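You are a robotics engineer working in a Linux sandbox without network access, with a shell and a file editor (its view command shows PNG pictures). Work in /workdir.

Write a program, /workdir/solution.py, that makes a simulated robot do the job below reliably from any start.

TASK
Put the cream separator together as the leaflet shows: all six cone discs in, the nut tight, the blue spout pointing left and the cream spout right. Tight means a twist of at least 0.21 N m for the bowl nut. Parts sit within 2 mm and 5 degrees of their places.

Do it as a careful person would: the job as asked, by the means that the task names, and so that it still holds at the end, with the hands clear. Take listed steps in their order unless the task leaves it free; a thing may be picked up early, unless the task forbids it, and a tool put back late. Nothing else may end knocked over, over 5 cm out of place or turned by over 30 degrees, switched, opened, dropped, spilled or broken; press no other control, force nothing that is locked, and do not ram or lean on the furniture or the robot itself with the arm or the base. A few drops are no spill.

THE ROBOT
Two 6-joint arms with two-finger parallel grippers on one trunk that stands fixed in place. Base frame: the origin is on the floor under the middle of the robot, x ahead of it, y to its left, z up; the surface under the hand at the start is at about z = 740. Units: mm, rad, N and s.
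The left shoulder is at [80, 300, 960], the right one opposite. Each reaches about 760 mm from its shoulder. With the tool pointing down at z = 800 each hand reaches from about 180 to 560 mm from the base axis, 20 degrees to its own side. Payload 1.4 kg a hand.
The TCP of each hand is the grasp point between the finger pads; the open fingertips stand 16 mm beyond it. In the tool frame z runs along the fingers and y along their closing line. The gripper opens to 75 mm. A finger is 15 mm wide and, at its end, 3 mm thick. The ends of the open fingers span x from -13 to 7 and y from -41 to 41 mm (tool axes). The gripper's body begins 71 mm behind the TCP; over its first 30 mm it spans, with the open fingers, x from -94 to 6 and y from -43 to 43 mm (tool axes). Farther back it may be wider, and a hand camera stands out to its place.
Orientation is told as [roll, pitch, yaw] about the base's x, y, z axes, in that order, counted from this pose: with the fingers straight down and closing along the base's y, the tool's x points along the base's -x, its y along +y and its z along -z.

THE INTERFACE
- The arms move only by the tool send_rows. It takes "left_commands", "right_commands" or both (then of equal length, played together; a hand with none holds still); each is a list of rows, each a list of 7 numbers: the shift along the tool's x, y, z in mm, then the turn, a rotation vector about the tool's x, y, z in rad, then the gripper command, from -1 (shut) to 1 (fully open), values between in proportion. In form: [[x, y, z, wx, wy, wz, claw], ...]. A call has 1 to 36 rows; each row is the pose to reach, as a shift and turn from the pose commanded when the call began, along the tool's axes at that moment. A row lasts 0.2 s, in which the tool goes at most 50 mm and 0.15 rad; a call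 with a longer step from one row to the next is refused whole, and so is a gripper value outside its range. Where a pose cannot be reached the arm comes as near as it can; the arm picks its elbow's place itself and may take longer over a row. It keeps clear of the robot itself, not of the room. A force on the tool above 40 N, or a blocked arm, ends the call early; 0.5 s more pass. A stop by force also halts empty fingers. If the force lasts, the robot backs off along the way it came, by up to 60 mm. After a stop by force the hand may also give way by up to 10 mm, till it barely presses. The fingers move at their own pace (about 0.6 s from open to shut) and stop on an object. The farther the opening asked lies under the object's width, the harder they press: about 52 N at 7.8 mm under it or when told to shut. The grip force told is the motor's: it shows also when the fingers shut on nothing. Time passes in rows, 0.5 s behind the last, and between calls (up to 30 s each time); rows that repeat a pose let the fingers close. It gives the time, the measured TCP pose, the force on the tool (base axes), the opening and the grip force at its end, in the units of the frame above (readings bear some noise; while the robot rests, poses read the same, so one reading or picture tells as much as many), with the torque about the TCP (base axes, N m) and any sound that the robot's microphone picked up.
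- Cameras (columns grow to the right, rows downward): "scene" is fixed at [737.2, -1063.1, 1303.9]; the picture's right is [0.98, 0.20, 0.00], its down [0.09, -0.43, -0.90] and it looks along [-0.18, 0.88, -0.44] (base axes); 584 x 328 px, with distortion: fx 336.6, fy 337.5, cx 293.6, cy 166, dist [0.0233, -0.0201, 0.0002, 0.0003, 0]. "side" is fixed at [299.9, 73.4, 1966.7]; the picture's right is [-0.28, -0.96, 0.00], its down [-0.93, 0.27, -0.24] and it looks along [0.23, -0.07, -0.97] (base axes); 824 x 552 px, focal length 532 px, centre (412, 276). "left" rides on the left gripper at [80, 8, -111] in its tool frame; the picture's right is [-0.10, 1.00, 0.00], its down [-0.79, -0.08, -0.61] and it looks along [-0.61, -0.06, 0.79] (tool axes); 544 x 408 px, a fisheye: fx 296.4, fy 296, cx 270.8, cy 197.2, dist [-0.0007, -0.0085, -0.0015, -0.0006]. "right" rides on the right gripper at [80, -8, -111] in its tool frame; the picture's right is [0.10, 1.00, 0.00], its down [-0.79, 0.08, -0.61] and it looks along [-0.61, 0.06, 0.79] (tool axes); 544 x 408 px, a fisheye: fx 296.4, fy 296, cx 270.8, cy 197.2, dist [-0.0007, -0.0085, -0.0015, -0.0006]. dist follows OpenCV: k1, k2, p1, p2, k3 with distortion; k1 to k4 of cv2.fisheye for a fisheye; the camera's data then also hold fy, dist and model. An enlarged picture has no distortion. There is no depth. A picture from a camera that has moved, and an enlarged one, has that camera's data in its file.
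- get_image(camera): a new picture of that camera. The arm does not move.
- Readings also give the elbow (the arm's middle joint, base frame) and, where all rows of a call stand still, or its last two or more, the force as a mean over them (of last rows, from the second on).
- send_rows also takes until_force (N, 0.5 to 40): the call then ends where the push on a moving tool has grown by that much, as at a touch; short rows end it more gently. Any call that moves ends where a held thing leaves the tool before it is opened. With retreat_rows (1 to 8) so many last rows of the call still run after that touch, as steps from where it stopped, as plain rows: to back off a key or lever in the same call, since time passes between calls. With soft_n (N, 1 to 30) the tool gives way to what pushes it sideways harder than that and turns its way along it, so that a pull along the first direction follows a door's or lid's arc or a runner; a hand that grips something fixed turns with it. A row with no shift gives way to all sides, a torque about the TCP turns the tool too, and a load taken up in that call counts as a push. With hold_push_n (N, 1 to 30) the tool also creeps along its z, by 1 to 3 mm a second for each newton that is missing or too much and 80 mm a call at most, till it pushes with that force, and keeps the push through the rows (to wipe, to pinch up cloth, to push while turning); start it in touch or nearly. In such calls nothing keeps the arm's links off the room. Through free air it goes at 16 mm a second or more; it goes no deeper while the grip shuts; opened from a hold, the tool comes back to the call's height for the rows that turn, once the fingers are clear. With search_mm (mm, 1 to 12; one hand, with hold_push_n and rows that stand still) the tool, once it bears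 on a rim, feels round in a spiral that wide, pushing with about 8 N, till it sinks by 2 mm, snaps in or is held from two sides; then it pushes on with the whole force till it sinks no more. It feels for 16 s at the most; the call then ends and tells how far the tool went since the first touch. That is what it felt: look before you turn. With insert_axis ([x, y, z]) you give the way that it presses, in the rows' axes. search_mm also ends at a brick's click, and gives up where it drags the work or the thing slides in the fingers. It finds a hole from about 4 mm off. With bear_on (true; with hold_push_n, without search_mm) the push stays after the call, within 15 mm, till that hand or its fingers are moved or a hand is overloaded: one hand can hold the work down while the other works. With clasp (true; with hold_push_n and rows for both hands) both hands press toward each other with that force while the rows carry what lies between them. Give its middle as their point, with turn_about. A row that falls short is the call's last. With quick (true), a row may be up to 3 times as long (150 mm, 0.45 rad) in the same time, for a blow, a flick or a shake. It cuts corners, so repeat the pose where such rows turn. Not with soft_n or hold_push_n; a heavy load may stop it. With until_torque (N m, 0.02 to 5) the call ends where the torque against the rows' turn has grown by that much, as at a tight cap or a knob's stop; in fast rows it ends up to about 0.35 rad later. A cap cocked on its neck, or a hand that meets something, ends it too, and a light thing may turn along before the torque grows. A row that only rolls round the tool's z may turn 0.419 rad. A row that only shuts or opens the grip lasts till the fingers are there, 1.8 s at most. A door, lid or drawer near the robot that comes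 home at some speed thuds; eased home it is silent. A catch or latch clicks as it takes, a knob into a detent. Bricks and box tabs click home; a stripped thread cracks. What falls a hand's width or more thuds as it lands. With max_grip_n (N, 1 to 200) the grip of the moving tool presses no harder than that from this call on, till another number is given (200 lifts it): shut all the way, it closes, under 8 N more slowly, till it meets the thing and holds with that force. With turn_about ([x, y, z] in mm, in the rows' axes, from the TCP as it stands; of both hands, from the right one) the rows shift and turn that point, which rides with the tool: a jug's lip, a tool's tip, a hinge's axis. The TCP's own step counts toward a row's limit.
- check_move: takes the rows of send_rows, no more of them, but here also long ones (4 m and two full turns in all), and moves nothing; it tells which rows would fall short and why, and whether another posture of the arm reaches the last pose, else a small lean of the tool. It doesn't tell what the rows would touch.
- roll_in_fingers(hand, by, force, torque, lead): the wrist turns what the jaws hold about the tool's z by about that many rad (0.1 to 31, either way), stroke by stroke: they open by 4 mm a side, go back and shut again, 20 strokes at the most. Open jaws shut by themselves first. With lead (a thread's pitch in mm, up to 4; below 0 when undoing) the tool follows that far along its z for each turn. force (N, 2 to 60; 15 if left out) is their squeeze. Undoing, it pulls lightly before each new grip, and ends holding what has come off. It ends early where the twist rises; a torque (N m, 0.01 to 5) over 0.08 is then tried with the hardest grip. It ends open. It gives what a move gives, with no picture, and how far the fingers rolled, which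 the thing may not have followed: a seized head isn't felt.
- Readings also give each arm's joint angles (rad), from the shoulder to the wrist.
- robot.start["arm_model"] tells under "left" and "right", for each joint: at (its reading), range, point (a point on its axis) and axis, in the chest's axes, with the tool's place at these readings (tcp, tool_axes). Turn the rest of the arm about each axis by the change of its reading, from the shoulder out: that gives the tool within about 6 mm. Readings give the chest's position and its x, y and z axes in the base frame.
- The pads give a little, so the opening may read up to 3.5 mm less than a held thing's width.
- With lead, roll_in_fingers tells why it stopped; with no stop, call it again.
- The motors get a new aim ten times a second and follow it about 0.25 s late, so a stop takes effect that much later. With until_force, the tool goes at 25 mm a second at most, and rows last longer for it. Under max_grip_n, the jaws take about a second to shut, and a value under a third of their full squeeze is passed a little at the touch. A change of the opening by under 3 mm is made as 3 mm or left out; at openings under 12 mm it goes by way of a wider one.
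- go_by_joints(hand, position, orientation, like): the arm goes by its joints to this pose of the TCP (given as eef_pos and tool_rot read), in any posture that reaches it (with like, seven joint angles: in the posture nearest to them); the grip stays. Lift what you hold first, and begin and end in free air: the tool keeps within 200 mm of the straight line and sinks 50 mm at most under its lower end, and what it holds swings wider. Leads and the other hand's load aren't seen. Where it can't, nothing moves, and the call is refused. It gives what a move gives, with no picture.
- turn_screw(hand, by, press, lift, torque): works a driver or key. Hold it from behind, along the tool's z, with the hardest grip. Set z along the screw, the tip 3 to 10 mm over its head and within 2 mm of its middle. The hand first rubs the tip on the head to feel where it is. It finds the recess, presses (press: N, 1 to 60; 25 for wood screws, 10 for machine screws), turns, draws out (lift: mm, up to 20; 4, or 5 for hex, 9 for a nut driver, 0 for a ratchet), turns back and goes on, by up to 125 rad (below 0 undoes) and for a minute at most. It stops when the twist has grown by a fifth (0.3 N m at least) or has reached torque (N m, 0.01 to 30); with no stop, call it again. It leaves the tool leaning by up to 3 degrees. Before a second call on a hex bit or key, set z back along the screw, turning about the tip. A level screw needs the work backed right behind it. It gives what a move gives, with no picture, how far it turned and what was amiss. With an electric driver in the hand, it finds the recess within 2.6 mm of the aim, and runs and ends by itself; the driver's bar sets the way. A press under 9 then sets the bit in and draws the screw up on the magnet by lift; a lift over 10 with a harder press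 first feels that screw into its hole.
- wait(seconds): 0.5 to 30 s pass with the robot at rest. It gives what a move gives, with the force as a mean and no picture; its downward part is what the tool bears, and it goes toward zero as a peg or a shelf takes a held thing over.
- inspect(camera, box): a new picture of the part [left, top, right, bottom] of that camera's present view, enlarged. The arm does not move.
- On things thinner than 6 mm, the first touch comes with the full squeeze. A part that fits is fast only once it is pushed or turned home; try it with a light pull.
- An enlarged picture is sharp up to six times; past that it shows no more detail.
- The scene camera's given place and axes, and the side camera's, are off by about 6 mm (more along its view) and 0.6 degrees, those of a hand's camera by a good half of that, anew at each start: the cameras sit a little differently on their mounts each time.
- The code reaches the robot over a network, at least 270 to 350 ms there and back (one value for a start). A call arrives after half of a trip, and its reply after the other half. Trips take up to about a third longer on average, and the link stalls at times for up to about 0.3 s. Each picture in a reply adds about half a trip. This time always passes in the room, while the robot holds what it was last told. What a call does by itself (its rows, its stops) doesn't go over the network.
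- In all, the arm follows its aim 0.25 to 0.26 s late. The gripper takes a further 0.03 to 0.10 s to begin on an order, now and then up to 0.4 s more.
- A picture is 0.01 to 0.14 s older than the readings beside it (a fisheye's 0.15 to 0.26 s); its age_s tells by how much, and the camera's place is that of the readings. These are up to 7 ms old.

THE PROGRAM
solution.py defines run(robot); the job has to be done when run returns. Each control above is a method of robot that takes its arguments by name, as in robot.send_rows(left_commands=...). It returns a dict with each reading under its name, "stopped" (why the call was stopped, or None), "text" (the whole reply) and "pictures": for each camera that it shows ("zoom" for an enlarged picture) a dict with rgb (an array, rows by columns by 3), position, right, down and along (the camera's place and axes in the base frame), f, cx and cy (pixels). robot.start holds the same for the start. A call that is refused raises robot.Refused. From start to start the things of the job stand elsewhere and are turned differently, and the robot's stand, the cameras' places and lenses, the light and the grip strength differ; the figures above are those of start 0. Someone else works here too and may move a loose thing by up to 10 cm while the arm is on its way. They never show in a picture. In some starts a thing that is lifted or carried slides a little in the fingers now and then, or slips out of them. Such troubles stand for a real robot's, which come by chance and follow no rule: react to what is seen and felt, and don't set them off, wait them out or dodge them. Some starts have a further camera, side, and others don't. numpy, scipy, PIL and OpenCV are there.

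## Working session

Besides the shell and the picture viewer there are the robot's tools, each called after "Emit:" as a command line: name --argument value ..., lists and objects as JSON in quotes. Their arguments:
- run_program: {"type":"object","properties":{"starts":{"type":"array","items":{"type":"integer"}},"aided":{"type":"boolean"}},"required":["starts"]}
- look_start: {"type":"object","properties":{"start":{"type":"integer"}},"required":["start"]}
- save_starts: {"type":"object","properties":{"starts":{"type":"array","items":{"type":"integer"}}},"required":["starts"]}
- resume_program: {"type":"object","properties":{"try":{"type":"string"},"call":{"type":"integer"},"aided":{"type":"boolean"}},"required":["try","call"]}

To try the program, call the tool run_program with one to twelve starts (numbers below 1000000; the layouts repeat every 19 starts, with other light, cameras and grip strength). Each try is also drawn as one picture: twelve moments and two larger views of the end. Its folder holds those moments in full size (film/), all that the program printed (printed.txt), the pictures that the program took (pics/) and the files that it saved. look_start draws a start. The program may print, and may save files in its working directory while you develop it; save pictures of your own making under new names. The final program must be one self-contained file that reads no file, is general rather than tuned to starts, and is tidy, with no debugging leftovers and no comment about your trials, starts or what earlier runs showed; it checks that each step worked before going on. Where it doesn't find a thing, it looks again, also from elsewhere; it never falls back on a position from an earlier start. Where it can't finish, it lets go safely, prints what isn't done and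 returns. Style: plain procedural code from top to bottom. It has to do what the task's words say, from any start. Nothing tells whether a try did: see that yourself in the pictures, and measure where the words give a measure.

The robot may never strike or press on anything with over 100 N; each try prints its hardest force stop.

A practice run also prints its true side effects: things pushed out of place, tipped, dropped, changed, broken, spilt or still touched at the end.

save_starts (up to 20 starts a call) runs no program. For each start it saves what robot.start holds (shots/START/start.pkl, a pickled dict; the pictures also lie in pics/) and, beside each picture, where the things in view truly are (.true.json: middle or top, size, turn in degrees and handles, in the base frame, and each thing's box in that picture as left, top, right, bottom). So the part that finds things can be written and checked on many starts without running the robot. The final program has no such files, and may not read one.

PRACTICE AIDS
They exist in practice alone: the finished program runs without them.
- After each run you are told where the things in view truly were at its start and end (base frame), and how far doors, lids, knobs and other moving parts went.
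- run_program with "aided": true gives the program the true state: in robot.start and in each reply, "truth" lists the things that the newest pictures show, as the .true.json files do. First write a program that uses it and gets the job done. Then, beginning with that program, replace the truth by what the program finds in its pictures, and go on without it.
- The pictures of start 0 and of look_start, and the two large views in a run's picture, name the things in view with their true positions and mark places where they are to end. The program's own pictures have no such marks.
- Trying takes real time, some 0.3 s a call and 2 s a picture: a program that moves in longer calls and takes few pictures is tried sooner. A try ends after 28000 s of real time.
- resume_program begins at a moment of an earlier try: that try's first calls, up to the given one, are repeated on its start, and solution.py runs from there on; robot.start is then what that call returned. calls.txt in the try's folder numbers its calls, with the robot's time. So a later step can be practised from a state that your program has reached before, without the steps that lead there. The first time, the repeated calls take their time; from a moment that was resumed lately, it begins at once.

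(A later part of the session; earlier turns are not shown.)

```bash
cd /workdir; cat src/01_geometry.py src/02_shapes.py src/03_pictures.py src/04_arm.py
```

```text
"""Puts the cream separator together. Units: mm, rad, N. Poses are 4 x 4 matrices."""
from itertools import product
from types import SimpleNamespace

import cv2
import numpy as np
from scipy.ndimage import gaussian_filter1d
from scipy.spatial.transform import Rotation

TABLE = 740.0
SIDE = {'left': 1.0, 'right': -1.0}
DOWN = np.diag([-1.0, 1.0, -1.0])
DEG = np.pi / 180


# ---------------------------------------------------------------- poses

def pose(place=(0, 0, 0), axes=np.eye(3)):
    T = np.zeros(np.broadcast_shapes(np.shape(place)[:-1], axes.shape[:-2]) + (4, 4))
    T[..., :3, :3], T[..., :3, 3], T[..., 3, 3] = axes, place, 1
    return T


def turn(vector):
    return cv2.Rodrigues(np.array(vector, float))[0]


def turn_vector(axes):
    return Rotation.from_matrix(axes).as_rotvec()


def spin(axis, angle):
    c, s = np.cos(angle), np.sin(angle)
    i, j = (axis + 1) % 3, (axis + 2) % 3
    R = np.zeros(np.shape(angle) + (3, 3))
    R[..., axis, axis], R[..., i, i], R[..., i, j], R[..., j, i], R[..., j, j] = 1, c, -s, s, c
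    return R


def inverse(T):
    return pose(-T[:3, 3] @ T[:3, :3], T[:3, :3].T)


def carry_points(T, points):
    if T.ndim > 2:
        return points @ np.swapaxes(T[..., :3, :3], -1, -2) + T[..., None, :3, 3]
    return np.asarray(points, float) @ T[:3, :3].T + T[:3, 3]


def shifted(T, shift):
    return pose(T[..., :3, 3] + shift, T[..., :3, :3])


def raised(T, height):
    return shifted(T, [0, 0, height])


def nudged(T, change):
    """T shifted by change[:3] and turned about its own origin by change[3:], in the outer frame's axes."""
    return pose(T[..., :3, 3] + change[:3], turn(change[3:]) @ T[..., :3, :3])


def difference(T, origin):
    return np.r_[T[:3, 3] - origin[:3, 3], turn_vector(T[:3, :3] @ origin[:3, :3].T)]


def wrap(angle):
    return (angle + np.pi) % (2 * np.pi) - np.pi


def yaw_of(T):
    return np.arctan2(T[1, 0], T[0, 0])


def lean_of(T):
    return np.arccos(np.clip(T[2, 2], -1, 1))


def circle(radius, height, count):
    angle = np.arange(count) * 2 * np.pi / count
    return np.c_[radius * np.cos(angle), radius * np.sin(angle), np.full(count, height)]


def tool_axes(tilt, heading):
    """Fingers tilted from straight down toward the heading, closing along a level line."""
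    return spin(2, heading) @ spin(1, -tilt) @ DOWN


# ---------------------------------------------------------------- shapes of the parts
# Every part is a turned shape: (radius, height, edge weight) round its section, anticlockwise.

SECTION = {
    'base': [(0, 0, 0), (72, 0, .6), (72, 8, .6), (50, 16, 0), (43, 35, 0), (42, 94, 0), (61.5, 94, 1), (61.5, 106, 1),
             (58.5, 106, .7), (58.5, 100, 0), (37, 100, 0), (37, 108, 1), (31, 108, .5), (31, 110.5, .7), (16, 128, .7),
             (8.85, 128, .5), (8.85, 186, .5), (7.35, 189, 1), (0, 189, 0)],
    'ring': [(31.6, 0, 1), (36, 0, 1), (36, 4, 1), (31.6, 4, 1)],
    'disc': [(28, 0, 0), (30, 0, 1), (30, 1.45, 1), (16, 18.1, 1), (9.5, 18.1, 1), (9.5, 16.5, 0), (15, 16.5, 0)],
    'necked disc': [(28, 0, 0), (30, 0, 1), (30, 1.45, 1), (16, 18.1, 1), (12.5, 18.1, .5), (12.5, 36.2, 1),
                    (9.5, 36.2, 1), (9.5, 16.5, 0), (15, 16.5, 0)],
    'hood': [(32, 0, 0), (35, 0, 1), (35, 30, 1), (16.5, 52, 1), (16.5, 67, 1), (9.45, 67, 1), (9.45, 50, 0),
             (32, 28, 0)],
    'nut': [(9.3, 0, 0), (15.1, 0, 1), (15.1, 12, 1), (9.3, 12, 1)],
    'milk spout': [(48, 0, 0), (57, 0, .5), (57, 6, 0), (61.5, 6, 1), (61.5, 42, 1), (58.45, 42, 1), (58.45, 9, 0),
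                   (50.3, 8.6, .3), (33, 60, 1), (30.85, 60, 1)],
    'cream spout': [(49, 0, 0), (57, 0, .5), (57, 6, 0), (61.5, 6, 1), (61.5, 42, 1), (58.45, 42, 1), (58.45, 9.5, 0),
                    (51, 9.5, .3), (21, 42, 1), (18.76, 42, 1)],
    'chamber': [(0, 0, 0), (56.6, 0, .5), (56.6, 6, 0), (61.5, 6, 1), (61.5, 9, 1), (36, 26, 1), (36, 56, 1),
                (33, 56, 1), (33, 26, .5), (0, 26, 0)],
    'float': [(0, 0.7, 0), (29, 0.7, 1), (29, 8.5, 1), (5.9, 12, .5), (5.9, 24.3, 1), (0, 24.3, 0)],
    'can': [(0, 0, 0), (31, 0, .3), (31, 8, 0), (38, 8, .01), (66.2, 24.5, .3), (81.7, 42, 1), (87, 84, .01),
            (88.4, 86, 1), (84.5, 86, 1), (78.5, 43.5, .3), (30, 9, 0), (0, 9, 0)],
    'tube': [(0, 0, 0), (7, 0, .01), (7, 68, .01), (5.6, 71.9, .01), (2.2, 74.4, .01), (0, 74.4, 0)],
    'board': [(0, 0, 0), (56, 0, 0), (56, 8, 0), (0, 8, 0)],
    'peg': [(0, 0, 0), (12, 0, 0), (12, 41, 0), (0, 41, 0)],
    'bar': [(0, 0, 0), (4.5, 0, 0), (4.5, 36, 0), (0, 36, 0)],
    'crank': [(0, 0, 0), (20, 0, 0), (20, 92, 0), (0, 92, 0)],
    'handle': [(0, 0, 0), (11, 0, 0), (11, 135, 0), (0, 135, 0)],
}
SECTION = {kind: np.array(rows, float) for kind, rows in SECTION.items()}
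TUBE = pose((61.5, 0, 22), spin(1, np.pi / 2 + 0.134))
RADIUS = {kind: rows[:, 0].max() for kind, rows in SECTION.items()}
HEIGHT = {kind: rows[:, 1].max() for kind, rows in SECTION.items()}
DISCS = [f'disc {n}' for n in range(1, 7)]
ORDER = ['ring', *DISCS, 'necked disc', 'hood', 'nut', 'milk spout', 'cream spout', 'chamber', 'float', 'can']
POINTING = {'milk spout': np.pi / 2, 'cream spout': -np.pi / 2}

# A finger's outline as the hand's camera sees it, in tool axes, y counted outward from its pad.
FINGER_INNER = np.array([(6.7, 0, 14.6), (-4.6, 0, 14.9), (-19.5, 0, -2.8), (-32.2, 0, -24)])
FINGER_OUTER = np.array([(6.4, 2.7, 15), (6.4, 7.55, -11.9), (6.6, 16, -32.6), (6.5, 23, -48.9), (10.1, 22.7, -58.9)])


def kind_of(name):
    return 'disc' if name in DISCS else name


def solids(kind, T):
    """The turned shapes that make up a part, each with its pose."""
    return [(kind, T), ('tube', T @ TUBE)] if kind in POINTING else [(kind, T)]


def hidden(points, eye, section):
    """Which points a turned shape hides from the eye (all in the shape's frame)."""
    sight = eye - points
    r0, z0 = section[:, 0:1], section[:, 1:2]
    r1, z1 = np.roll(r0, -1), np.roll(z0, -1)
    z1 = np.where(np.abs(z1 - z0) < 0.02, z0 + 0.02, z1)
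    slope = (r1 - r0) / (z1 - z0)
    u, v = r0 + slope * (points[:, 2] - z0), slope * sight[:, 2]
    a = (sight[:, :2] ** 2).sum(1) - v * v
    b = (points[:, :2] * sight[:, :2]).sum(1) - u * v
    c = (points[:, :2] ** 2).sum(1) - u * u
    covered = np.zeros(len(points), bool)
    with np.errstate(all='ignore'):
        root = np.sqrt(b * b - a * c)
        for s in ((-b - root) / a, (-b + root) / a):
            z = points[:, 2] + s * sight[:, 2]
            covered |= ((s > 0) & (s < 1) & ((z - z0) * (z - z1) < 0)).any(0)
    return covered


def unblocked(points, blockers):
    """Which points none of the turned shapes hides (points and poses in the camera's frame)."""
    shown = np.ones(len(points), bool)
    for shape, T in blockers:
        shown &= ~hidden(carry_points(inverse(T), points), inverse(T)[:3, 3], SECTION[shape])
    return shown


def turned_edges(kind, eye, step):
    """The edges of a turned shape that show from the eye: points, directions and weights in its frame."""
    section = SECTION[kind]
    corner, weight = section[:, :2], section[:, 2]
    run = np.roll(corner, -1, 0) - corner
    length = np.linalg.norm(run, axis=1)
    normal = np.c_[run[:, 1], -run[:, 0]] / length[:, None]
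    rows = []
    for i in np.flatnonzero(weight):
        count = max(12, int(2 * np.pi * corner[i, 0] / step))
        angle = np.arange(count) * 2 * np.pi / count
        toward = np.c_[eye[0] * np.cos(angle) + eye[1] * np.sin(angle), np.full(count, eye[2])] - corner[i]
        crease = (toward @ normal[i] > 0) & (toward @ normal[i - 1] > 0)
        strength = weight[i] * np.where(crease, 0.05 if kind == 'ring' else 0.6, 1)
        rows.append(np.c_[angle, strength, np.tile(np.r_[corner[i], normal[i] + normal[i - 1], 0, 0, 1], (count, 1))])
        if normal[i, 0] < 0.2 or length[i] < 2 or not weight[(i + 1) % len(weight)]:
            continue
        graze = (normal[i] @ corner[i] - normal[i, 1] * eye[2]) / (normal[i, 0] * np.hypot(*eye[:2]) + 1e-9)
        if abs(graze) < 0.98:
            count = max(1, int(length[i] / step))
            along = corner[i] + (np.arange(count)[:, None] + 0.5) / count * run[i]
            for sign in (-1, 1):
                angle = np.arctan2(eye[1], eye[0]) + sign * np.arccos(graze)
                rows.append(np.c_[np.tile([angle, 1], (count, 1)), along,
                                  np.tile(np.r_[normal[i], run[i] / length[i], 0], (count, 1))])
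    angle, strength, r, z, out_r, out_z, run_r, run_z, around = np.vstack(rows).T
    c, s = np.cos(angle), np.sin(angle)
    points = np.c_[r * c, r * s, z]
    shown = ~hidden(points + 0.1 * np.c_[out_r * c, out_r * s, out_z], eye, section)
    return points[shown], np.c_[run_r * c - around * s, run_r * s + around * c, run_z][shown], strength[shown]


def part_edges(kind, shape, T, step, blockers):
    """The edges of one of a part's solids that show past its other solid and the blockers, in the part's frame.
    T and the blockers' poses are in the camera's frame."""
    local = dict(solids(kind, np.eye(4)))[shape]
    points, directions, weights = turned_edges(shape, inverse(T @ local)[:3, 3], step)
    shown = unblocked(0.998 * carry_points(T @ local, points), [s for s in solids(kind, T) if s[0] != shape] + blockers)
    return carry_points(local, points[shown]), directions[shown] @ local[:3, :3].T, weights[shown]


def finger_edges(opening):
    points, directions = [], []
    tip = FINGER_OUTER[0] * [1, 0, 1] + [[0, 0.5, 0], [0, 2, 0]]
    for line, counts in ((FINGER_INNER, (3, 10, 5)), (FINGER_OUTER, (10, 6, 3, 3)), (tip, (4,))):
        for a, b, count in zip(line, line[1:], counts):
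            along = a + (np.arange(count)[:, None] + 0.5) / count * (b - a) + [0, opening / 2, 0]
            for sign in (1, -1):
                points.append(along * [1, sign, 1])
                directions.append(np.tile((b - a) / np.linalg.norm(b - a) * [1, sign, 1], (count, 1)))
    points = np.vstack(points)
    return points, np.vstack(directions), np.ones(len(points))


# ---------------------------------------------------------------- pictures and edges

BINS = 12


def project(picture, points):
    """Pixels of points given in the camera's frame."""
    x, y, z = np.moveaxis(points, -1, 0)
    if picture.get('model') == 'fisheye':
        r = np.hypot(x, y) + 1e-9
        angle = np.arctan2(r, z)
        scale = angle * np.polyval([*picture['dist'][::-1], 1], angle ** 2) / r
    else:
        scale = 1 / np.maximum(z, 1)
        if picture.get('dist') is not None:
            scale = scale * np.polyval([*picture['dist'][1::-1], 1], np.minimum((x * x + y * y) * scale ** 2, 2))
    return np.stack([picture['f'] * x * scale + picture['cx'],
                     picture.get('fy', picture['f']) * y * scale + picture['cy']], -1)


def camera_pose(picture):
    u, _, vt = np.linalg.svd(np.array([picture['right'], picture['down'], picture['along']], float).T)
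    return pose(picture['position'], u @ vt)


def sample(image, pixels):
    pixels = pixels.astype(np.float32)
    return cv2.remap(image, pixels[..., 0], pixels[..., 1], cv2.INTER_LINEAR, borderMode=cv2.BORDER_REPLICATE)


def find_edges(picture):
    """Adds a softened picture, and maps of its thin edges and of their directions."""
    soft = cv2.GaussianBlur(np.sqrt(picture['rgb'].astype(np.float32) + 4), (0, 0), 0.9)
    gx, gy = cv2.Sobel(soft, -1, 1, 0) / 8, cv2.Sobel(soft, -1, 0, 1) / 8
    xx, xy, yy = [cv2.GaussianBlur(a.sum(2), (0, 0), 0.8) for a in (gx * gx, gx * gy, gy * gy)]
    size, angle = np.sqrt(np.hypot(xx - yy, 2 * xy)), 0.5 * np.arctan2(2 * xy, xx - yy)
    noise = float(np.percentile(np.sqrt(xx + yy), 35))
    grid = np.stack(np.meshgrid(np.arange(size.shape[1]), np.arange(size.shape[0])), -1).astype(np.float32)
    across = np.stack([np.cos(angle), np.sin(angle)], -1)
    near = {k: sample(size, grid + k * across) for k in (-3, -1, 1, 3)}
    sharp = size - 0.7 * np.minimum(near[3], near[-3])
    edge = (size >= np.maximum(near[1], near[-1])) * sharp ** 2 / (sharp ** 2 + (2 * noise + 0.03) ** 2)
    edge = edge / np.abs(across).max(2) * picture['free']
    picture.update(soft=soft, noise=noise, levels={}, thin=edge, direction=angle * BINS / np.pi % BINS)


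def edge_level(picture, blur):
    """The edges of each direction, spread by `blur` pixels, less their local mean so that clutter scores nothing."""
    if blur not in picture['levels']:
        shrink, maps = max(1, blur // 2), []
        for k in range(BINS):
            off = BINS / 2 - np.abs(np.abs(picture['direction'] - k) - BINS / 2)
            edge = picture['thin'] * np.clip(1.5 - off, 0, 1)
            edge = edge[:edge.shape[0] // shrink * shrink, :edge.shape[1] // shrink * shrink]
            edge = cv2.resize(edge, None, fx=1 / shrink, fy=1 / shrink, interpolation=cv2.INTER_AREA)
            edge = np.minimum(cv2.GaussianBlur(edge, (0, 0), blur / shrink) * blur * 2.5, 1)
            window = (8 * blur // shrink) | 1
            maps.append(np.pad(edge - 0.7 * cv2.blur(edge, (window, window)), 1))
        picture['levels'][blur] = shrink, np.array(maps, np.float16)
    return picture['levels'][blur]


def edge_score(picture, blur, pixels, normals, weights):
    """How well outlines (one to each row of pixels) lie on the picture's edges, from 0 to about 0.7."""
    shrink, maps = edge_level(picture, blur)
    _, rows, columns = maps.shape
    direction = np.round(np.arctan2(normals[:, 1], normals[:, 0]) * BINS / np.pi).astype(np.int32) % BINS
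    x = np.clip((pixels[..., 0] + 0.5) / shrink + 1, 0, columns - 1).astype(np.int32)
    y = np.clip((pixels[..., 1] + 0.5) / shrink + 1, 0, rows - 1).astype(np.int32)
    return maps.ravel()[(direction * rows + y) * columns + x] @ (weights / weights.sum()).astype(np.float32)


def drawn(picture, T, edges):
    """Edges of a body whose pose in the camera is T: pixels, normals, weights, and how the pixels move with T."""
    points = carry_points(T, edges[0])
    pixels = project(picture, points)
    rows, columns = picture['free'].shape
    at = np.clip(np.round(pixels).astype(int), 0, [columns - 1, rows - 1])
    keep = picture['free'][at[:, 1], at[:, 0]] & (points[:, 2] > 5)
    points, pixels = points[keep], pixels[keep]
    slope = np.stack([project(picture, points + 0.05 * e) - pixels for e in np.eye(3)], -1) / 0.05
    along = np.einsum('nij,nj->ni', slope, edges[1][keep] @ T[:3, :3].T)
    normals = np.c_[along[:, 1], -along[:, 0]] / (np.linalg.norm(along, axis=1, keepdims=True) + 1e-9)
    moves = np.concatenate([slope, np.cross((points - T[:3, 3])[:, None], slope)], -1)
    return pixels, normals, edges[2][keep], moves


def best_few(guesses, scores, count, scale, gap):
    order = np.argsort(-scores)[:600]
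    guesses, scores = guesses[order], scores[order]
    alive, kept = np.ones(len(order), bool), []
    while alive.any() and len(kept) < count:
        kept.append(np.argmax(alive))
        alive &= np.linalg.norm((guesses - guesses[kept[-1]]) * scale, axis=1) > gap
    return guesses[kept], scores[kept]


def search(picture, pixels, normals, weights, moves):
    """The best few changes, in standard deviations, that lay the outline on the picture's edges; coarse to fine."""
    across = np.einsum('ni,nik->nk', normals, moves)
    values, modes = np.linalg.eigh((across * weights[:, None]).T @ across / weights.sum())
    reach = np.sqrt(np.maximum(values[-6:], 1e-9))
    modes = modes[:, -6:]
    flat = (moves @ modes).reshape(-1, len(reach)).T.astype(np.float32)
    pixels = pixels.astype(np.float32)

    def score(guesses, blur):
        placed = pixels + (guesses.astype(np.float32) @ flat).reshape(len(guesses), -1, 2)
        return edge_score(picture, blur, placed, normals, weights) - 0.004 * (guesses ** 2).sum(1)

    blur = 1
    while blur < 32 and np.prod(np.maximum(1, 5 * reach / blur)) > 6000:
        blur *= 2
    counts = np.maximum(1, np.round(5.2 * reach / blur)).astype(int)
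    guesses = np.stack(np.meshgrid(*[(np.arange(n) - (n - 1) / 2) * 5.4 / n for n in counts]), -1)
    guesses = guesses.reshape(-1, len(reach))
    guesses = guesses[(guesses ** 2).sum(1) < 12]
    scores, count, dice = score(guesses, blur), 24, np.random.default_rng(0)
    while blur:
        guesses = best_few(guesses, scores, count, reach, 1.5 * blur)[0]
        finer = max(1, blur // 2)
        scores = score(guesses, finer)
        for spread in (0.6, 0.4, 0.25):
            tries = dice.normal(size=(len(guesses), 50, len(reach))) * spread * np.minimum(blur / reach, 1.3)
            tries += guesses[:, None]
            results = score(tries.reshape(-1, len(reach)), finer).reshape(len(guesses), -1)
            better = results.max(1) > scores
            guesses[better] = tries[np.arange(len(guesses)), results.argmax(1)][better]
            scores = np.maximum(scores, results.max(1))
        blur, count = blur // 2, max(8, count * 2 // 3)
    return best_few(guesses, scores, 3, reach, 2)[0] @ modes.T


def edge_offsets(picture, pixels, normals, half):
    """How far along each normal the nearest clear edge lies, and how clear it is."""
    steps = np.arange(-half - 1, half + 2)
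    line = pixels[:, None] + steps[:, None] * normals[:, None]
    sideways = np.c_[-normals[:, 1], normals[:, 0]][:, None]
    strip = sum(sample(picture['soft'], line + k * sideways) for k in (-2, -1, 0, 1, 2)) / 5
    contrast = np.linalg.norm(strip[:, 2:] - strip[:, :-2], axis=2)
    a, b, c = contrast[:, :-2], contrast[:, 1:-1], contrast[:, 2:]
    merit = ((b >= a) & (b > c)) * b / (b + 0.3) * np.exp(-0.5 * (steps[2:-2] / (0.6 * half)) ** 2)
    at = np.arange(len(merit)), merit.argmax(1)
    a, b, c = a[at], b[at], c[at]
    offsets = steps[2:-2][at[1]] + np.clip(0.5 * (a - c) / np.minimum(a - 2 * b + c, -1e-6), -0.5, 0.5)
    return offsets, (merit[at] > 0) * b * b / (b * b + (3 * picture['noise'] + 0.08) ** 2)


# ---------------------------------------------------------------- the arms' geometry

UPPER_ARM, FOREARM, FOREARM_BEND = 264.0, np.hypot(60, 245), np.arctan2(-60, 245)
WRIST_TO_TCP = np.array([44, 0, 166.3])
CAMERA_ON_HAND = np.array([80.3, 8, -110.8])
JOINT_LOW = np.array([-2.5, -1.53, 0.04, -1.53, -1.53, -2.05])
JOINT_HIGH = np.array([2.5, 2.05, 3.05, 1.53, 1.53, 2.05])


def shoulder(hand):
    return np.array([60, 300 * SIDE[hand], 960])


def forward(joints):
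    """The tool's pose, counted from the shoulder."""
    heading, lift, elbow, pitch, yaw, roll = joints
    swing = spin(2, heading)
    wrist = spin(1, lift + elbow + pitch)
    place = [20, 0, 0] + spin(1, lift)[:, 2] * UPPER_ARM + spin(1, lift + elbow) @ [-60, 0, 245] + wrist[:, 2] * 74
    axes = swing @ wrist @ spin(0, yaw) @ spin(2, roll)
    return pose(swing @ place + axes @ WRIST_TO_TCP, axes)


def backward(T, least=0):
    """The joints for tool poses counted from the shoulder, and how far the arm could still stretch; where that is
    under the least, the joints fall short."""
    x, y, z = np.moveaxis(T[..., :3, 3] - T[..., :3, :3] @ WRIST_TO_TCP, -1, 0)
    heading = np.arctan2(y, x)
    M = spin(2, -heading) @ T[..., :3, :3]
    pitch = np.arctan2(M[..., 0, 2], M[..., 2, 2]) % (2 * np.pi)
    out, up = np.hypot(x, y) - 20 - 74 * np.sin(pitch), z - 74 * np.cos(pitch)
    span = np.hypot(out, up)
    kept = np.minimum(span, UPPER_ARM + FOREARM - least)
    bend = np.arccos(np.clip((kept ** 2 - UPPER_ARM ** 2 - FOREARM ** 2) / (2 * UPPER_ARM * FOREARM), -1, 1))
    lift = np.arctan2(out, up) - np.arctan2(FOREARM * np.sin(bend), UPPER_ARM + FOREARM * np.cos(bend))
    elbow = bend - FOREARM_BEND
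    joints = [heading, lift, elbow, pitch - lift - elbow, -np.arcsin(np.clip(M[..., 1, 2], -1, 1)),
              np.arctan2(M[..., 1, 0], M[..., 1, 1])]
    return np.stack(joints, -1), UPPER_ARM + FOREARM - span
```

```bash
cd /workdir; cat src/05_belief.py src/06_seeing.py
```

```text
# ---------------------------------------------------------------- what is believed
# One Kalman filter holds all that is uncertain, six numbers to a slot: each arm's joint offsets, the seat of its
# shoulder and of its camera, its play at the last few pictures, and the pose of each part.

SLOTS, PLAY_SLOTS = 38, 8
SHOULDER_DROOP = -0.9 * DEG
DEAD_BAND = np.array([0.15, 0.38, 0.29, 0.28, 0.22, 0.21]) * DEG
world = SimpleNamespace()


def new_slot():
    world.used += 1
    return world.used - 1


def reset_slot(slot, spread, axes=np.eye(6)):
    span = slice(6 * slot, 6 * slot + 6)
    world.mean[slot] = 0
    world.cov[span] = world.cov[:, span] = 0
    world.cov[span, span] = axes @ np.diag(np.square(spread)) @ axes.T
    return slot


def spread_of(across, up, lean, yaw=0.0):
    return [across, across, up, lean * DEG, lean * DEG, yaw * DEG]


def reset_lead(arm):
    """Each joint's aim lies ahead of it by its sag, and by its friction the way it moves."""
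    arm.lead, arm.doubt = np.c_[np.zeros(6), DEAD_BAND], np.tile(np.diag([0.3 * DEG, 0.06 * DEG]) ** 2, (6, 1, 1))


def start_belief(robot):
    world.robot, world.used, world.parts, world.arms, world.tube_seen, world.fixtures = robot, 0, {}, {}, set(), []
    world.mean, world.cov = np.zeros((SLOTS, 6)), np.zeros((6 * SLOTS, 6 * SLOTS))
    world.slots = {name: new_slot() for name in ['base', *ORDER]}
    for hand in SIDE:
        world.arms[hand] = SimpleNamespace(
            offsets=reset_slot(new_slot(), np.array([0.7, 0.8, 0.8, 2.4, 1.6, 2.5]) * DEG),
            seat=reset_slot(new_slot(), spread_of(1.2, 1.2, 0.45)), lens=new_slot(),
            plays=[new_slot() for _ in range(PLAY_SLOTS)], moved=True, grip=1.0)
        reset_lead(world.arms[hand])
    note(robot.start)
    for hand, arm in world.arms.items():
        arm.aim, arm.mount = arm.read, inverse(arm.read) @ camera_pose(robot.start['pictures'][hand])
        arm.home, arm.home_joints = arm.read[:3, 3], arm.joints
        arm.bias = arm.read[:3, :3] @ (CAMERA_ON_HAND * [1, SIDE[hand], 1] - arm.mount[:3, 3])
        arm.mount[:3, 3] = CAMERA_ON_HAND * [1, SIDE[hand], 1]
        reset_slot(arm.lens, [2, 2, 4.5, 0.3 * DEG, 0.3 * DEG, 0.3 * DEG], np.kron(np.eye(2), arm.mount[:3, :3]))
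        world.mean[arm.seat] = np.r_[-arm.bias, 0, SHOULDER_DROOP, 0]


def note(reply):
    """Keeps the readings of a reply."""
    for hand, arm in world.arms.items():
        axes = Rotation.from_euler('xyz', reply[hand + '_tool_rot']).as_matrix() @ DOWN
        arm.read = pose(reply[hand + '_eef_pos'], axes)
        arm.joints = backward(shifted(arm.read, -shoulder(hand)))[0]
        arm.opening, arm.force = reply[hand + '_grip_width'], np.array(reply[hand + '_ft_force'])
        arm.torque = np.array(reply[hand + '_ft_torque'])
    return reply


def stance():
    return {hand: (arm.joints, arm.plays[0]) for hand, arm in world.arms.items()}


def seat_pose(hand):
    """The shoulder's pose, such that the TCP read true at the start, where the arm was zeroed."""
    arm = world.arms[hand]
    seat = nudged(pose(arm.home), world.mean[arm.seat])
    return seat @ pose(-forward(arm.home_joints + world.mean[arm.offsets])[:3, 3])


def tool_pose(hand, then=None):
    """Where the tool truly is (or was, in an earlier stance)."""
    arm, (joints, play) = world.arms[hand], (then or stance())[hand]
    return nudged(seat_pose(hand) @ forward(joints + world.mean[arm.offsets]), world.mean[play])


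def joints_for(hand, T):
    """What the joints read when the tool is truly at T, and how far the arm could still stretch."""
    arm = world.arms[hand]
    joints, slack = backward(inverse(seat_pose(hand)) @ nudged(T, -world.mean[arm.plays[0]]), least=2.2)
    return joints - world.mean[arm.offsets], slack


def lens_pose(hand):
    arm = world.arms[hand]
    return nudged(arm.mount, world.mean[arm.lens])


def eye_pose(picture):
    return tool_pose(picture['hand'], picture['stance']) @ lens_pose(picture['hand'])


def believe(name, on, T, spread):
    """From now on the part is at T on the bench (None), in a hand or on the base."""
    axes = np.kron(np.eye(2), T[:3, :3] if on in SIDE else np.eye(3))
    world.parts[name] = SimpleNamespace(kind=kind_of(name), on=on, T=T, slot=reset_slot(world.slots[name], spread, axes))


def loosen(name, spread):
    """Allows for a part having shifted that much since it was last seen."""
    part = world.parts[name]
    axes, span = np.kron(np.eye(2), part.T[:3, :3]), slice(6 * part.slot, 6 * part.slot + 6)
    world.cov[span, span] += axes @ np.diag(np.square(spread)) @ axes.T


def slacken(name, shift, degrees):
    """Allows for a held part having slid that far in the fingers, and swung that far about them."""
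    span = slice(6 * world.parts[name].slot, 6 * world.parts[name].slot + 6)
    swing = np.vstack([np.cross(local_pose(name)[:3, 3], np.eye(3)), np.eye(3)]) * degrees * DEG
    world.cov[span, span] += swing @ swing.T + np.diag(np.square(spread_of(shift, shift, 0)))


def local_pose(name):
    part = world.parts[name]
    return nudged(part.T, world.mean[part.slot])


def part_pose(name, then=None):
    on = world.parts[name].on
    return (np.eye(4) if on is None else tool_pose(on, then) if on in SIDE else part_pose(on, then)) @ local_pose(name)


def slots_of(name, then):
    if name is None:
        return set()
    if name in SIDE:
        return {world.arms[name].offsets, world.arms[name].seat, then[name][1]}
    return {world.parts[name].slot} | slots_of(world.parts[name].on, then)


def linearise(predict, slots):
    """A predicted pose, its covariance with the whole state, and its own."""
    T, slope = predict(), np.zeros((6, 6 * SLOTS))
    for slot in slots:
        for k in range(6):
            world.mean[slot, k] += 1e-5
            slope[:, 6 * slot + k] = difference(predict(), T) / 1e-5
            world.mean[slot, k] -= 1e-5
    shared = world.cov @ slope.T
    return T, shared, slope @ shared


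def learn(shared, prior, change, information):
    """Takes in that a predicted pose is better off by `change`, known with that information."""
    gain = np.linalg.solve(prior, shared.T).T
    world.mean += (gain @ change).reshape(-1, 6)
    world.cov -= gain @ (prior - np.linalg.inv(np.linalg.inv(prior) + information)) @ gain.T


def pin(name, height):
    """Takes in that a part stands level at this height."""
    T, shared, prior = linearise(lambda: local_pose(name), [world.parts[name].slot])
    information = np.diag([0, 0, 0.25 ** -2, (0.25 * DEG) ** -2, (0.25 * DEG) ** -2, 0])
    error = difference(pose([*T[:2, 3], height], spin(2, yaw_of(T))), T)
    learn(shared, prior, np.linalg.solve(information + np.linalg.inv(prior), information @ error), information)


# ---------------------------------------------------------------- seeing

# A spout's tube against its body, in brightness, redness and blueness, and by how much that varies.
TUBE_COLOUR = {'milk spout': ((0.3, -0.06, 0.06), (0.3, 0.1, 0.12)),
               'cream spout': ((0.48, -0.03, 0.05), (0.2, 0.05, 0.08))}
TUBE_TURNS = wrap(np.arange(180) * 2 * DEG)


def take_picture(hand, box=None):
    """A picture from the hand, taken again if the arm had not yet come to rest."""
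    arm = world.arms[hand]
    if arm.moved:
        arm.plays, arm.moved = arm.plays[-1:] + arm.plays[:-1], False
        reset_slot(arm.plays[0], spread_of(1.2, 1, 0.17, 0.17))
    for _ in range(3):
        if box is None:
            picture = world.robot.get_image(camera=hand)['pictures'][hand]
        else:
            picture = world.robot.inspect(camera=hand, box=[int(v) for v in box])['pictures']['zoom']
        if np.linalg.norm((arm.read @ arm.mount)[:3, 3] - arm.bias - picture['position']) < 1:
            break
        note(world.robot.wait(seconds=0.5))
    return dict(picture, hand=hand, stance=stance(), opening=arm.opening)


def mask_hand(picture, fingers=True):
    """Marks the pixels that the hand's own body, and its fingers, leave free."""
    rows, columns = picture['rgb'].shape[:2]
    free = np.zeros((rows, columns), np.uint8)
    free[2:-2, 2:-2] = 1
    shapes = [np.array([(9, -130, -60), (9, 130, -60), (60, 130, -100), (60, -130, -100)], float)]
    if fingers:
        finger = np.vstack([FINGER_OUTER[::-1], FINGER_INNER, [(-58, 0, -62), (7, 0, -66)]])
        shapes += [(finger + [0, picture['opening'] / 2, 0]) * [1, sign, 1] for sign in (1, -1)]
    for corners in shapes:
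        line = np.vstack([np.linspace(a, b, 12) for a, b in zip(corners, np.roll(corners, -1, 0))])
        pixels = project(picture, carry_points(inverse(lens_pose(picture['hand'])), line))
        cv2.fillPoly(free, [np.round(np.clip(pixels, -20000, 20000)).astype(np.int32)], 0)
    if picture.get('model') == 'fisheye':
        y, x = np.mgrid[:rows, :columns]
        free[np.hypot(x - picture['cx'], y - picture['cy']) > 1.04 * picture['f']] = 0
    margin = 2 * int(2.5 + picture['f'] / 200) + 1
    picture['free'] = cv2.erode(free, np.ones((margin, margin), np.uint8)) > 0
    find_edges(picture)
    return picture


def refine(picture, T, expected, prior, edges_at):
    """Slides a pose onto the nearest edges: the pose, the information in them, and the share of them that fit."""
    stiffness = np.linalg.inv(prior)
    for half in (5, 4, 3, 3):
        pixels, normals, weights, moves = drawn(picture, T, edges_at(T, 3.5))
        if len(pixels) < 12:
            return T, np.zeros((6, 6)), 0.0
        offsets, clear = edge_offsets(picture, pixels, normals, half)
        across, step = np.einsum('ni,nik->nk', normals, moves), np.zeros(6)
        for _ in range(4):
            trust = weights * clear / (1 + ((offsets - across @ step) / (half / 5)) ** 2)
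            trust *= min(1, 40 / weights.sum()) / 0.35 ** 2
            information = (across * trust[:, None]).T @ across
            step = np.linalg.solve(information + stiffness,
                                   across.T @ (trust * offsets) - stiffness @ difference(T, expected))
        T = nudged(T, step)
    fitting = np.minimum(1, 1.5 * clear) * np.exp(-0.5 * ((offsets - across @ step) / 0.9) ** 2)
    return T, information, fitting @ weights / (weights.sum() + 3)


def match(picture, expected, prior, edges_at):
    """The pose near the expected one (both in the camera's frame) that fits the picture best."""
    root = np.linalg.cholesky(prior)
    pixels, normals, weights, moves = drawn(picture, expected, edges_at(expected, 7))
    if len(pixels) < 10:
        return expected, np.zeros((6, 6)), 0.0
    results = []
    for change in search(picture, pixels, normals, weights, moves @ root):
        results.append(refine(picture, nudged(expected, root @ change), expected, prior, edges_at))
    return max(results, key=lambda r: r[2] - 0.004 * np.sum(np.linalg.solve(root, difference(r[0], expected)) ** 2))


def seen_pose(picture, name):
    """A part's believed pose in the frame of a picture's camera."""
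    return inverse(eye_pose(picture)) @ part_pose(name, picture['stance'])


def blockers_of(name, picture):
    """The solids of other parts that may stand between the camera and this one, in the camera's frame."""
    sight, found = carry_points(seen_pose(picture, name), [0, 0, HEIGHT[world.parts[name].kind] / 2]), []
    for other, part in world.parts.items():
        T = seen_pose(picture, other)
        along = np.clip(T[:3, 3] @ sight / (sight @ sight), 0, 1)
        size = RADIUS[world.parts[name].kind] + RADIUS[part.kind] + HEIGHT[part.kind] + 75 * (other in POINTING)
        if other != name and np.linalg.norm(T[:3, 3] - along * sight) < size + 20:
            found += solids(part.kind, T)
    return found


def pixels_of(picture, points):
    """Whole pixels of points in the camera's frame; those outside the view land on its masked border."""
    pixels = project(picture, points) * (points[..., 2:] > 5) + 0.5
    return np.clip(pixels, 0, np.array(picture['free'].shape[::-1]) - 1).astype(np.int32)


def colours_at(picture, points):
    """Brightness, redness and blueness, as logarithms, at points in the camera's frame, and which of them are free."""
    x, y = pixels_of(picture, points).T
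    red, green, blue = 2 * np.log(picture['soft'][y, x]).T
    return np.c_[green, red - green, blue - green], picture['free'][y, x]


def main_colour(picture, points):
    colours, free = colours_at(picture, points)
    return np.median(colours[free], 0) if free.sum() >= 10 else np.full(3, np.nan)


def colour_of(picture, name):
    """The colour of a part's body; not a number if it is hidden."""
    T, section = seen_pose(picture, name), SECTION[kind_of(name)]
    points = np.vstack([circle(r, z, 16) for r, z, _ in (section + np.roll(section, -1, 0)) / 2])
    points = 0.996 * carry_points(T, points)
    return main_colour(picture, points[unblocked(points, [(kind_of(name), T)] + blockers_of(name, picture))])


def tube_votes(picture, name):
    """For each turn of a spout about its axis, how a picture speaks for its tube lying there: for it where a band of
    the spout's colour stands out, against it where another colour shows, and neither way where it would be hidden."""
    T = seen_pose(picture, name)
    tubes = T @ pose(axes=spin(2, TUBE_TURNS)) @ TUBE
    lines = carry_points(tubes, np.linspace([0, 0, 10], [0, 0, 68], 12))
    points, across = lines.reshape(-1, 3), np.cross(tubes[:, None, :3, 2], lines).reshape(-1, 3)
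    across *= 11 / np.linalg.norm(across, axis=1, keepdims=True)
    (middle, free), *sides = [colours_at(picture, points + k * across) for k in (0, 1, -1)]
    shown = free & unblocked(2 * points, [(name, T)]) & unblocked(points, blockers_of(name, picture))
    lighter, tolerance = TUBE_COLOUR[name]
    unlike = np.sum(((middle - colour_of(picture, name) - lighter) / tolerance) ** 2, 1)
    band = np.min([1 - np.exp(-np.sum(((side - middle) / tolerance) ** 2, 1)) for side, _ in sides], 0)
    votes = np.nan_to_num(shown * (np.exp(-unlike / 4) * band - 0.5 * np.clip(unlike / 4 - 1, 0, 1)))
    return votes.reshape(len(TUBE_TURNS), -1).mean(1) * min(1, 500 / np.linalg.norm(T[:3, 3])) ** 2


def turn_spout(name, votes):
    """Turns the belief about a spout to where the votes have its tube."""
    best = np.argmax(gaussian_filter1d(votes, 1, mode='wrap') + 0.2 * gaussian_filter1d(votes, 8, mode='wrap'))
    world.parts[name].T = world.parts[name].T @ pose(axes=spin(2, TUBE_TURNS[best]))
    loosen(name, spread_of(0, 0, 0, 4))


def observe_solid(picture, name, shape, need):
    """The share of a solid's outline that shows near its believed place; if that is enough, learns from it."""
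    hand, then, blockers = picture['hand'], picture['stance'], blockers_of(name, picture)
    expected, shared, prior = linearise(lambda: seen_pose(picture, name),
                                        slots_of(name, then) | slots_of(hand, then) | {world.arms[hand].lens})

    def edges_at(T, pixels):
        return part_edges(kind_of(name), shape, T, pixels * np.linalg.norm(T[:3, 3]) / picture['f'], blockers)

    size = np.median(np.r_[np.hypot(*edges_at(expected, 7)[0][:, :2].T), RADIUS[shape]])
    depth = np.r_[expected[:3, 3], 0, 0, 0] * max(0.007, 0.25 / size)
    prior = prior + np.diag(np.square([0.1] * 3 + [0.25 * DEG] * 3)) + np.outer(depth, depth)
    T, information, fit = match(picture, expected, prior, edges_at)
    if fit >= need:
        learn(shared, prior, difference(T, expected), information)
    return fit


def observe(picture, name, need=0.5):
    """Looks for a part's body, and then, by its colour first, for a spout's tube; gives the body's fit.
    The tube is sought far from its believed place only if it plainly isn't there."""
    if 'free' not in picture:
        mask_hand(picture)
    fit = observe_solid(picture, name, kind_of(name), need)
    if fit >= need and name in POINTING:
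        votes = tube_votes(picture, name)
        votes *= (votes[0] < -0.2) | (np.abs(TUBE_TURNS) < 11 * DEG)
        if votes.max() > 0.4:
            if votes[0] < 0.5 * votes.max():
                turn_spout(name, votes)
            world.tube_seen.add(name)
            observe_solid(picture, name, 'tube', 0.45)
    return fit


def observe_fingers(picture):
    """Finds the fingers in a picture, which tells how the camera sits on the hand."""
    hand, picture = picture['hand'], mask_hand(dict(picture), fingers=False)
    expected, shared, prior = linearise(lambda: inverse(lens_pose(hand)), [world.arms[hand].lens])
    prior = prior + np.diag(np.square([0.15] * 3 + [0.1 * DEG] * 3))
    edges = finger_edges(picture['opening'])
    T, information, fit = match(picture, expected, prior, lambda *_: edges)
    if fit >= 0.45:
        learn(shared, prior, difference(T, expected), information)


def zoom_box(hand, names, margin=12):
    """The square of the hand camera's view that holds these parts; None if they need the whole view."""
    picture = world.robot.start['pictures'][hand]
    back = inverse(tool_pose(hand) @ lens_pose(hand))
    pixels = [project(picture, carry_points(T, circle(r, z, 12)))
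              for name in names for shape, T in solids(kind_of(name), back @ part_pose(name))
              for r, z, weight in SECTION[shape] if weight and (shape != 'base' or z > 100)]
    pixels = np.clip(np.vstack(pixels), 0, [544, 300])
    low, high = pixels.min(0), pixels.max(0)
    half = max((high - low).max() / 2 + margin, 55)
    middle = np.clip((low + high) / 2, half, [544 - half, 408 - half])
    return np.r_[middle - half, middle + half] if half < 175 else None
```

```bash
cd /workdir; cat src/07_finding.py src/08_moving.py
```

```text
# ---------------------------------------------------------------- finding the parts

GRID_STEP, TILE = 5.0, 20
GRID = np.stack(np.meshgrid(np.arange(300, 900, GRID_STEP), np.arange(-800, 700, GRID_STEP), indexing='ij'), -1)
BOARD_TOP, PEG_REST = TABLE + 8, TABLE + 20
ON_BOARD = ['necked disc', 'ring', *DISCS]
BY_SIZE = ['can', 'cream spout', 'milk spout', 'chamber', 'hood', 'float', *ON_BOARD, 'nut']

# Brightness, redness and blueness against the bench's wood, as logarithms.
STEEL, BRASS = (-0.18, -0.09, 0.09), (-0.43, 0.13, -0.54)
COLOUR = {'ring': (-0.7, 0.04, -0.04), 'necked disc': BRASS, 'nut': BRASS, 'milk spout': (-0.42, -0.31, 0.41),
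          'cream spout': (0.21, -0.08, -0.02), 'float': (-0.03, 0.36, -0.67)}


def ground_point(picture, pixel, height):
    """Where the line of sight through a pixel of a wide picture meets a level plane."""
    off = (np.array(pixel) - [picture['cx'], picture['cy']]) / picture['f']
    angle, eye = np.linalg.norm(off) + 1e-9, eye_pose(picture)
    sight = eye[:3, :3] @ np.r_[off * np.sin(angle) / angle, np.cos(angle)]
    return eye[:3, 3] + sight * (height - eye[2, 3]) / min(sight[2], -1e-3)


def unclaimed(picture):
    """The pixels that neither the hand nor a known part covers."""
    free = np.ones(picture['free'].shape, np.uint8)
    for name, part in world.parts.items():
        for shape, T in solids(part.kind, seen_pose(picture, name)):
            rings = [carry_points(T, circle(r, z, 16)) for r, z, _ in SECTION[shape]]
            if min(ring[:, 2].min() for ring in rings) > 5:
                for pair in zip(rings, rings[1:]):
                    outline = np.clip(project(picture, np.vstack(pair)), -5000, 5000).round().astype(np.int32)
                    cv2.fillConvexPoly(free, cv2.convexHull(outline), 0)
    return picture['free'] & (cv2.erode(free, np.ones((7, 7), np.uint8)) > 0)


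def outline_scores(picture, free, T, edges, offsets):
    """For a body at T, shifted by each of the offsets: how well its edges show, and the share of them in view."""
    back = inverse(eye_pose(picture))
    points, directions = carry_points(back @ T, edges[0]), edges[1] @ (back @ T)[:3, :3].T
    along = project(picture, points + 0.05 * directions) - project(picture, points)
    direction = np.round(np.arctan2(-along[:, 0], along[:, 1]) * BINS / np.pi).astype(np.int32) % BINS
    x, y = np.moveaxis(pixels_of(picture, (points + (offsets @ back[:3, :3].T)[:, None]).astype(np.float32)), -1, 0)
    nearness = min(1, 450 / np.linalg.norm(carry_points(back, T[:3, 3]))) ** 2
    shown, weights = free[y, x], nearness * edges[2] / (edges[2].sum() + 2)
    return np.array([(edge_level(picture, 2)[1][direction, y + 1, x + 1] * shown) @ weights, shown @ weights])


def scan(pictures, kind, rest):
    """How well the outline of a part in its resting pose shows in the pictures, for each place on the bench."""
    total = np.zeros((2, *GRID.shape[:2]))
    offsets = np.pad((GRID[:TILE, :TILE] - GRID[:TILE, :TILE].mean((0, 1))).reshape(-1, 2), ((0, 0), (0, 1)))
    for picture in pictures:
        eye, free, found = eye_pose(picture), unclaimed(picture), np.zeros_like(total)
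        for i, j in np.ndindex(len(GRID) // TILE, GRID.shape[1] // TILE):
            rows, columns = slice(i * TILE, (i + 1) * TILE), slice(j * TILE, (j + 1) * TILE)
            T = shifted(rest, [*GRID[rows, columns].mean((0, 1)), 0])
            middle = carry_points(inverse(eye), T[:3, 3])
            distance = np.linalg.norm(middle)
            if middle[2] > 0.4 * distance and distance < 850:
                edges = turned_edges(kind, carry_points(inverse(T), eye[:3, 3]), 7 * distance / picture['f'])
                found[:, rows, columns] = outline_scores(picture, free, T, edges, offsets).reshape(2, TILE, TILE)
        total += found + [cv2.dilate(layer, np.ones((3, 3))) for layer in found]
    return total[0] / (total[1] + 0.8)


def has_its_colour(pictures, name):
    bench = np.insert(GRID[20:90:4, 40:260:4].reshape(-1, 2), 2, TABLE, 1)
    colours = np.array([colour_of(picture, name) - main_colour(picture, carry_points(inverse(eye_pose(picture)), bench))
                        for picture in pictures])
    colours = colours[np.isfinite(colours[:, 0])]
    return len(colours) > 0 and (np.abs(np.median(colours, 0) - COLOUR.get(name, STEEL)) < [0.55, 0.2, 0.3]).all()


def apart(kind, places, name=None):
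    """Whether a part of this kind at these places would stand apart from the other known parts."""
    return np.all([np.linalg.norm(places - part_pose(other)[:2, 3], axis=-1) > RADIUS[kind] + RADIUS[part.kind] - 25
                   for other, part in world.parts.items() if other != name], 0)


def borne_out(pictures, name, least=0.56):
    """Whether a part shows clearly at its believed place; if not, it is forgotten and nothing is learnt."""
    kept = world.mean.copy(), world.cov.copy()
    place = part_pose(name)[:3, 3]
    nearest = sorted(pictures, key=lambda picture: np.linalg.norm(eye_pose(picture)[:3, 3] - place))
    fits = sorted(observe(picture, name) for picture in nearest)
    if fits[-1] > least and fits[-2] > least - 0.1 and apart(kind_of(name), part_pose(name)[:2, 3], name):
        return True
    world.mean, world.cov = kept
    del world.parts[name]
    return False


def find_base(pictures):
    """Looks for the separator's red base."""
    patches = []
    for picture in pictures:
        red, green, blue = np.moveaxis(cv2.blur(picture['rgb'], (3, 3)) + 3.0, -1, 0)
        mask = picture['free'] & (red > 1.9 * green) & (blue > 0.62 * green)
        _, _, sizes, middles = cv2.connectedComponentsWithStats(mask.astype(np.uint8))
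        for size, middle in zip(sizes[1:, 4], middles[1:]):
            place = ground_point(picture, middle, TABLE + 45)
            if size > 250 and 350 < place[0] < 900 and abs(place[1]) < 500:
                patches.append((size, *place[:2]))
    places = np.array(sorted(patches, reverse=True)).reshape(-1, 3)[:, 1:]
    for place in [np.median(places[:5], 0), *places[:4]] if len(places) else []:
        believe('base', None, pose([*place, TABLE]), spread_of(30, 0.5, 0.2))
        if borne_out(pictures, 'base'):
            return True
    return False


def find_parts(pictures, names, least):
    """Looks all over the bench for these parts, which are of one kind."""
    kind, names = kind_of(names[0]), list(names)
    for height in (PEG_REST, TABLE, BOARD_TOP) if names[0] in ON_BOARD else (TABLE, BOARD_TOP):
        scores = scan(pictures, kind, pose([0, 0, height])) * apart(kind, GRID)
        for _ in range(len(names) + 5):
            best = np.unravel_index(np.argmax(scores), scores.shape)
            if scores[best] < 0.08:
                break
            scores[np.linalg.norm(GRID - GRID[best], axis=2) < 0.5 * RADIUS[kind] + 10] = 0
            name, T = names[0], pose([*GRID[best], height])
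            believe(name, None, T, spread_of(4, 0.5, 0.3))
            if not has_its_colour(pictures, name):
                del world.parts[name]
                continue
            if name in POINTING:
                world.tube_seen.discard(name)
                turn_spout(name, sum(tube_votes(picture, name) for picture in pictures))
            if borne_out(pictures, name, least):
                names.pop(0)
                if not names:
                    return


def find_missing(pictures):
    """Looks for all parts whose place isn't known, first for those that show most clearly."""
    for least in (0.66, 0.56):
        for kind in dict.fromkeys(map(kind_of, BY_SIZE)):
            names = [name for name in BY_SIZE if kind_of(name) == kind and name not in world.parts]
            if names:
                find_parts(pictures, names, least)


# ---------------------------------------------------------------- moving

STIFFNESS = np.array([80, 80, 80, 10, 10, 10]) * 1000.0
WEIGHT = {'ring': 0, 'disc': 0.15, 'necked disc': 0.3, 'hood': 1.8, 'nut': 0.3, 'milk spout': 1.3, 'cream spout': 1.1,
          'chamber': 1.2, 'float': 0.2, 'can': 2.0}


def held_by(hand):
    return next((name for name, part in world.parts.items() if part.on == hand), None)


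def send(hand, aims, opening=None, **options):
    """Sends the poses to aim at in one call, and keeps track of the last one."""
    arm = world.arms[hand]
    if opening is not None:
        arm.grip = float(np.clip(opening / 37.5 - 1, -1, 1))
    steps = [inverse(arm.aim) @ T for T in aims]
    rows = [[*map(float, T[:3, 3]), *map(float, turn_vector(T[:3, :3])), arm.grip] for T in steps]
    reply = note(world.robot.send_rows(**{hand + '_commands': rows}, **options))
    arm.aim, arm.moved = arm.read if reply['stopped'] else aims[-1], True
    return reply


def anchor(hand):
    """Tells the arm, in free air, to be where it is, so that its aim is known exactly."""
    arm = world.arms[hand]
    arm.aim, arm.moved = arm.read, True
    angles = Rotation.from_matrix(arm.aim[:3, :3] @ DOWN).as_euler('xyz')
    note(world.robot.go_by_joints(hand=hand, position=arm.aim[:3, 3].tolist(), orientation=angles.tolist()))


def between(start, end, step, swing=0.11):
    change = difference(end, start)
    count = int(np.ceil(max(np.linalg.norm(change[:3]) / step, np.linalg.norm(change[3:]) / swing, 1e-6)))
    return [nudged(start, change * k / count) for k in range(1, count + 1)]


def strain(joints, point, force):
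    """How far ahead of the joints their aims must lie for a point of the tool to exert this force."""
    here = carry_points(forward(joints), point)
    return np.array([(carry_points(forward(joints + 1e-4 * e), point) - here) @ force / 1e-4 for e in np.eye(6)]) / STIFFNESS


def adapt(arm, error, ways, travelled):
    """Learns each joint's sag and friction from where it came to rest; the sag changes as the arm travels."""
    arm.doubt[:, 0, 0] += (0.03 * DEG) ** 2 + (0.25 * DEG) ** 2 * min(1, travelled)
    arm.doubt[:, 1, 1] += (0.015 * DEG) ** 2 * (0.1 + min(1, travelled))
    slope = np.c_[np.abs(ways), ways]
    shared = np.einsum('jab,jb->ja', arm.doubt, slope)
    gain = shared / ((shared * slope).sum(1, keepdims=True) + (0.18 * DEG) ** 2)
    arm.doubt -= gain[:, :, None] * shared[:, None]
    arm.lead = np.clip(arm.lead + gain * error[:, None], [-1.5 * DEG, 0.03 * DEG], [1.5 * DEG, 0.7 * DEG])


def follow(hand, path, forces=None, opening=None, free=False, **options):
    """Takes the tool through true poses, one to a row, leading each joint by its sag, its friction and its load."""
    arm, name, aims = world.arms[hand], held_by(hand), []
    point = carry_points(local_pose(name), [0, 0, HEIGHT[world.parts[name].kind] / 2]) if name else np.zeros(3)
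    lift = np.array([0, 0, WEIGHT[world.parts[name].kind] if name else 0])
    (sag, friction), start, reached, ways = arm.lead.T, arm.joints, arm.joints, np.zeros(6)
    for k, T in enumerate(path):
        joints = joints_for(hand, T)[0]
        led = joints + friction * np.clip((joints - reached) / (0.06 * DEG), -1, 1)
        step = np.clip(reached, led - friction, led + friction) - reached
        reached, ways = reached + step, np.where(np.abs(step) > 1e-6, np.sign(step), ways)
        led += sag + strain(joints, point, lift if forces is None else lift + forces[k])
        aims += between(aims[-1] if aims else arm.aim, shifted(forward(led), shoulder(hand)), 48, 0.145)
    for first in range(0, len(aims), 32):
        piece = aims[first:first + 32]
        if send(hand, piece + piece[-1:] * (3 if first + 32 >= len(aims) else 0), opening, **options)['stopped']:
            return False
    if free and reach_margin(hand, path[-1]) > -1 and np.abs(reached - arm.joints).max() < 2 * DEG:
        adapt(arm, reached - arm.joints, ways, np.linalg.norm(reached - start))
    return True


def eased(start, end, step):
    """The poses from start to end, one to a row, with a gentle start and a gentle stop."""
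    change = difference(end, start)
    length = max(np.linalg.norm(change[:3]) / step, np.linalg.norm(change[3:]) / 0.13)
    t = np.linspace(0, 1, int(1.9 * length) + 5)[1:]
    return [nudged(start, change * share) for share in t ** 3 * (10 - 15 * t + 6 * t * t)]


def move(hand, *stops, step=44, free=True, **options):
    """Takes the tool through true poses along straight lines."""
    path = [tool_pose(hand)]
    for stop in stops:
        path += eased(path[-1], stop, step)
    return follow(hand, path[1:], free=free, **options)


def settle(hand, T, within=1.2, tries=3, free=True):
    """Corrects the tool's pose till it, or the part that it holds, is that near to where it should be, sideways."""
    point = local_pose(held_by(hand)) if held_by(hand) else np.eye(4)
    for _ in range(tries):
        error = difference(T @ point, tool_pose(hand) @ point)
        if np.linalg.norm(error[:2]) < within and abs(error[2]) < 1.9 and np.linalg.norm(error[3:]) < 0.9 * DEG:
            break
        move(hand, T, step=10, free=free)


def dip(hand, T):
    """Comes down on a pose from a little above it, the same way each time."""
    top = raised(T, 9)
    follow(hand, eased(tool_pose(hand), top, 10) + [top] * 2 + eased(top, T, 6))


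def sink(hand, depth):
    """Goes on down after a dip with the joints led as they are, which keeps the line best."""
    arm, T = world.arms[hand], tool_pose(hand)
    here, there = (forward(joints_for(hand, raised(T, height))[0]) for height in (0, -depth))
    aims = eased(arm.aim, nudged(arm.aim, difference(there, here)), 6)
    send(hand, aims + aims[-1:] * 3)


def ease_off(hand):
    """Aims the arm at where it is, so that it presses on nothing."""
    follow(hand, [tool_pose(hand)])


def set_grip(hand, opening, force=200):
    arm = world.arms[hand]
    send(hand, [arm.aim] * (6 if force < 200 else 3), opening, max_grip_n=force)
    return arm.opening
```

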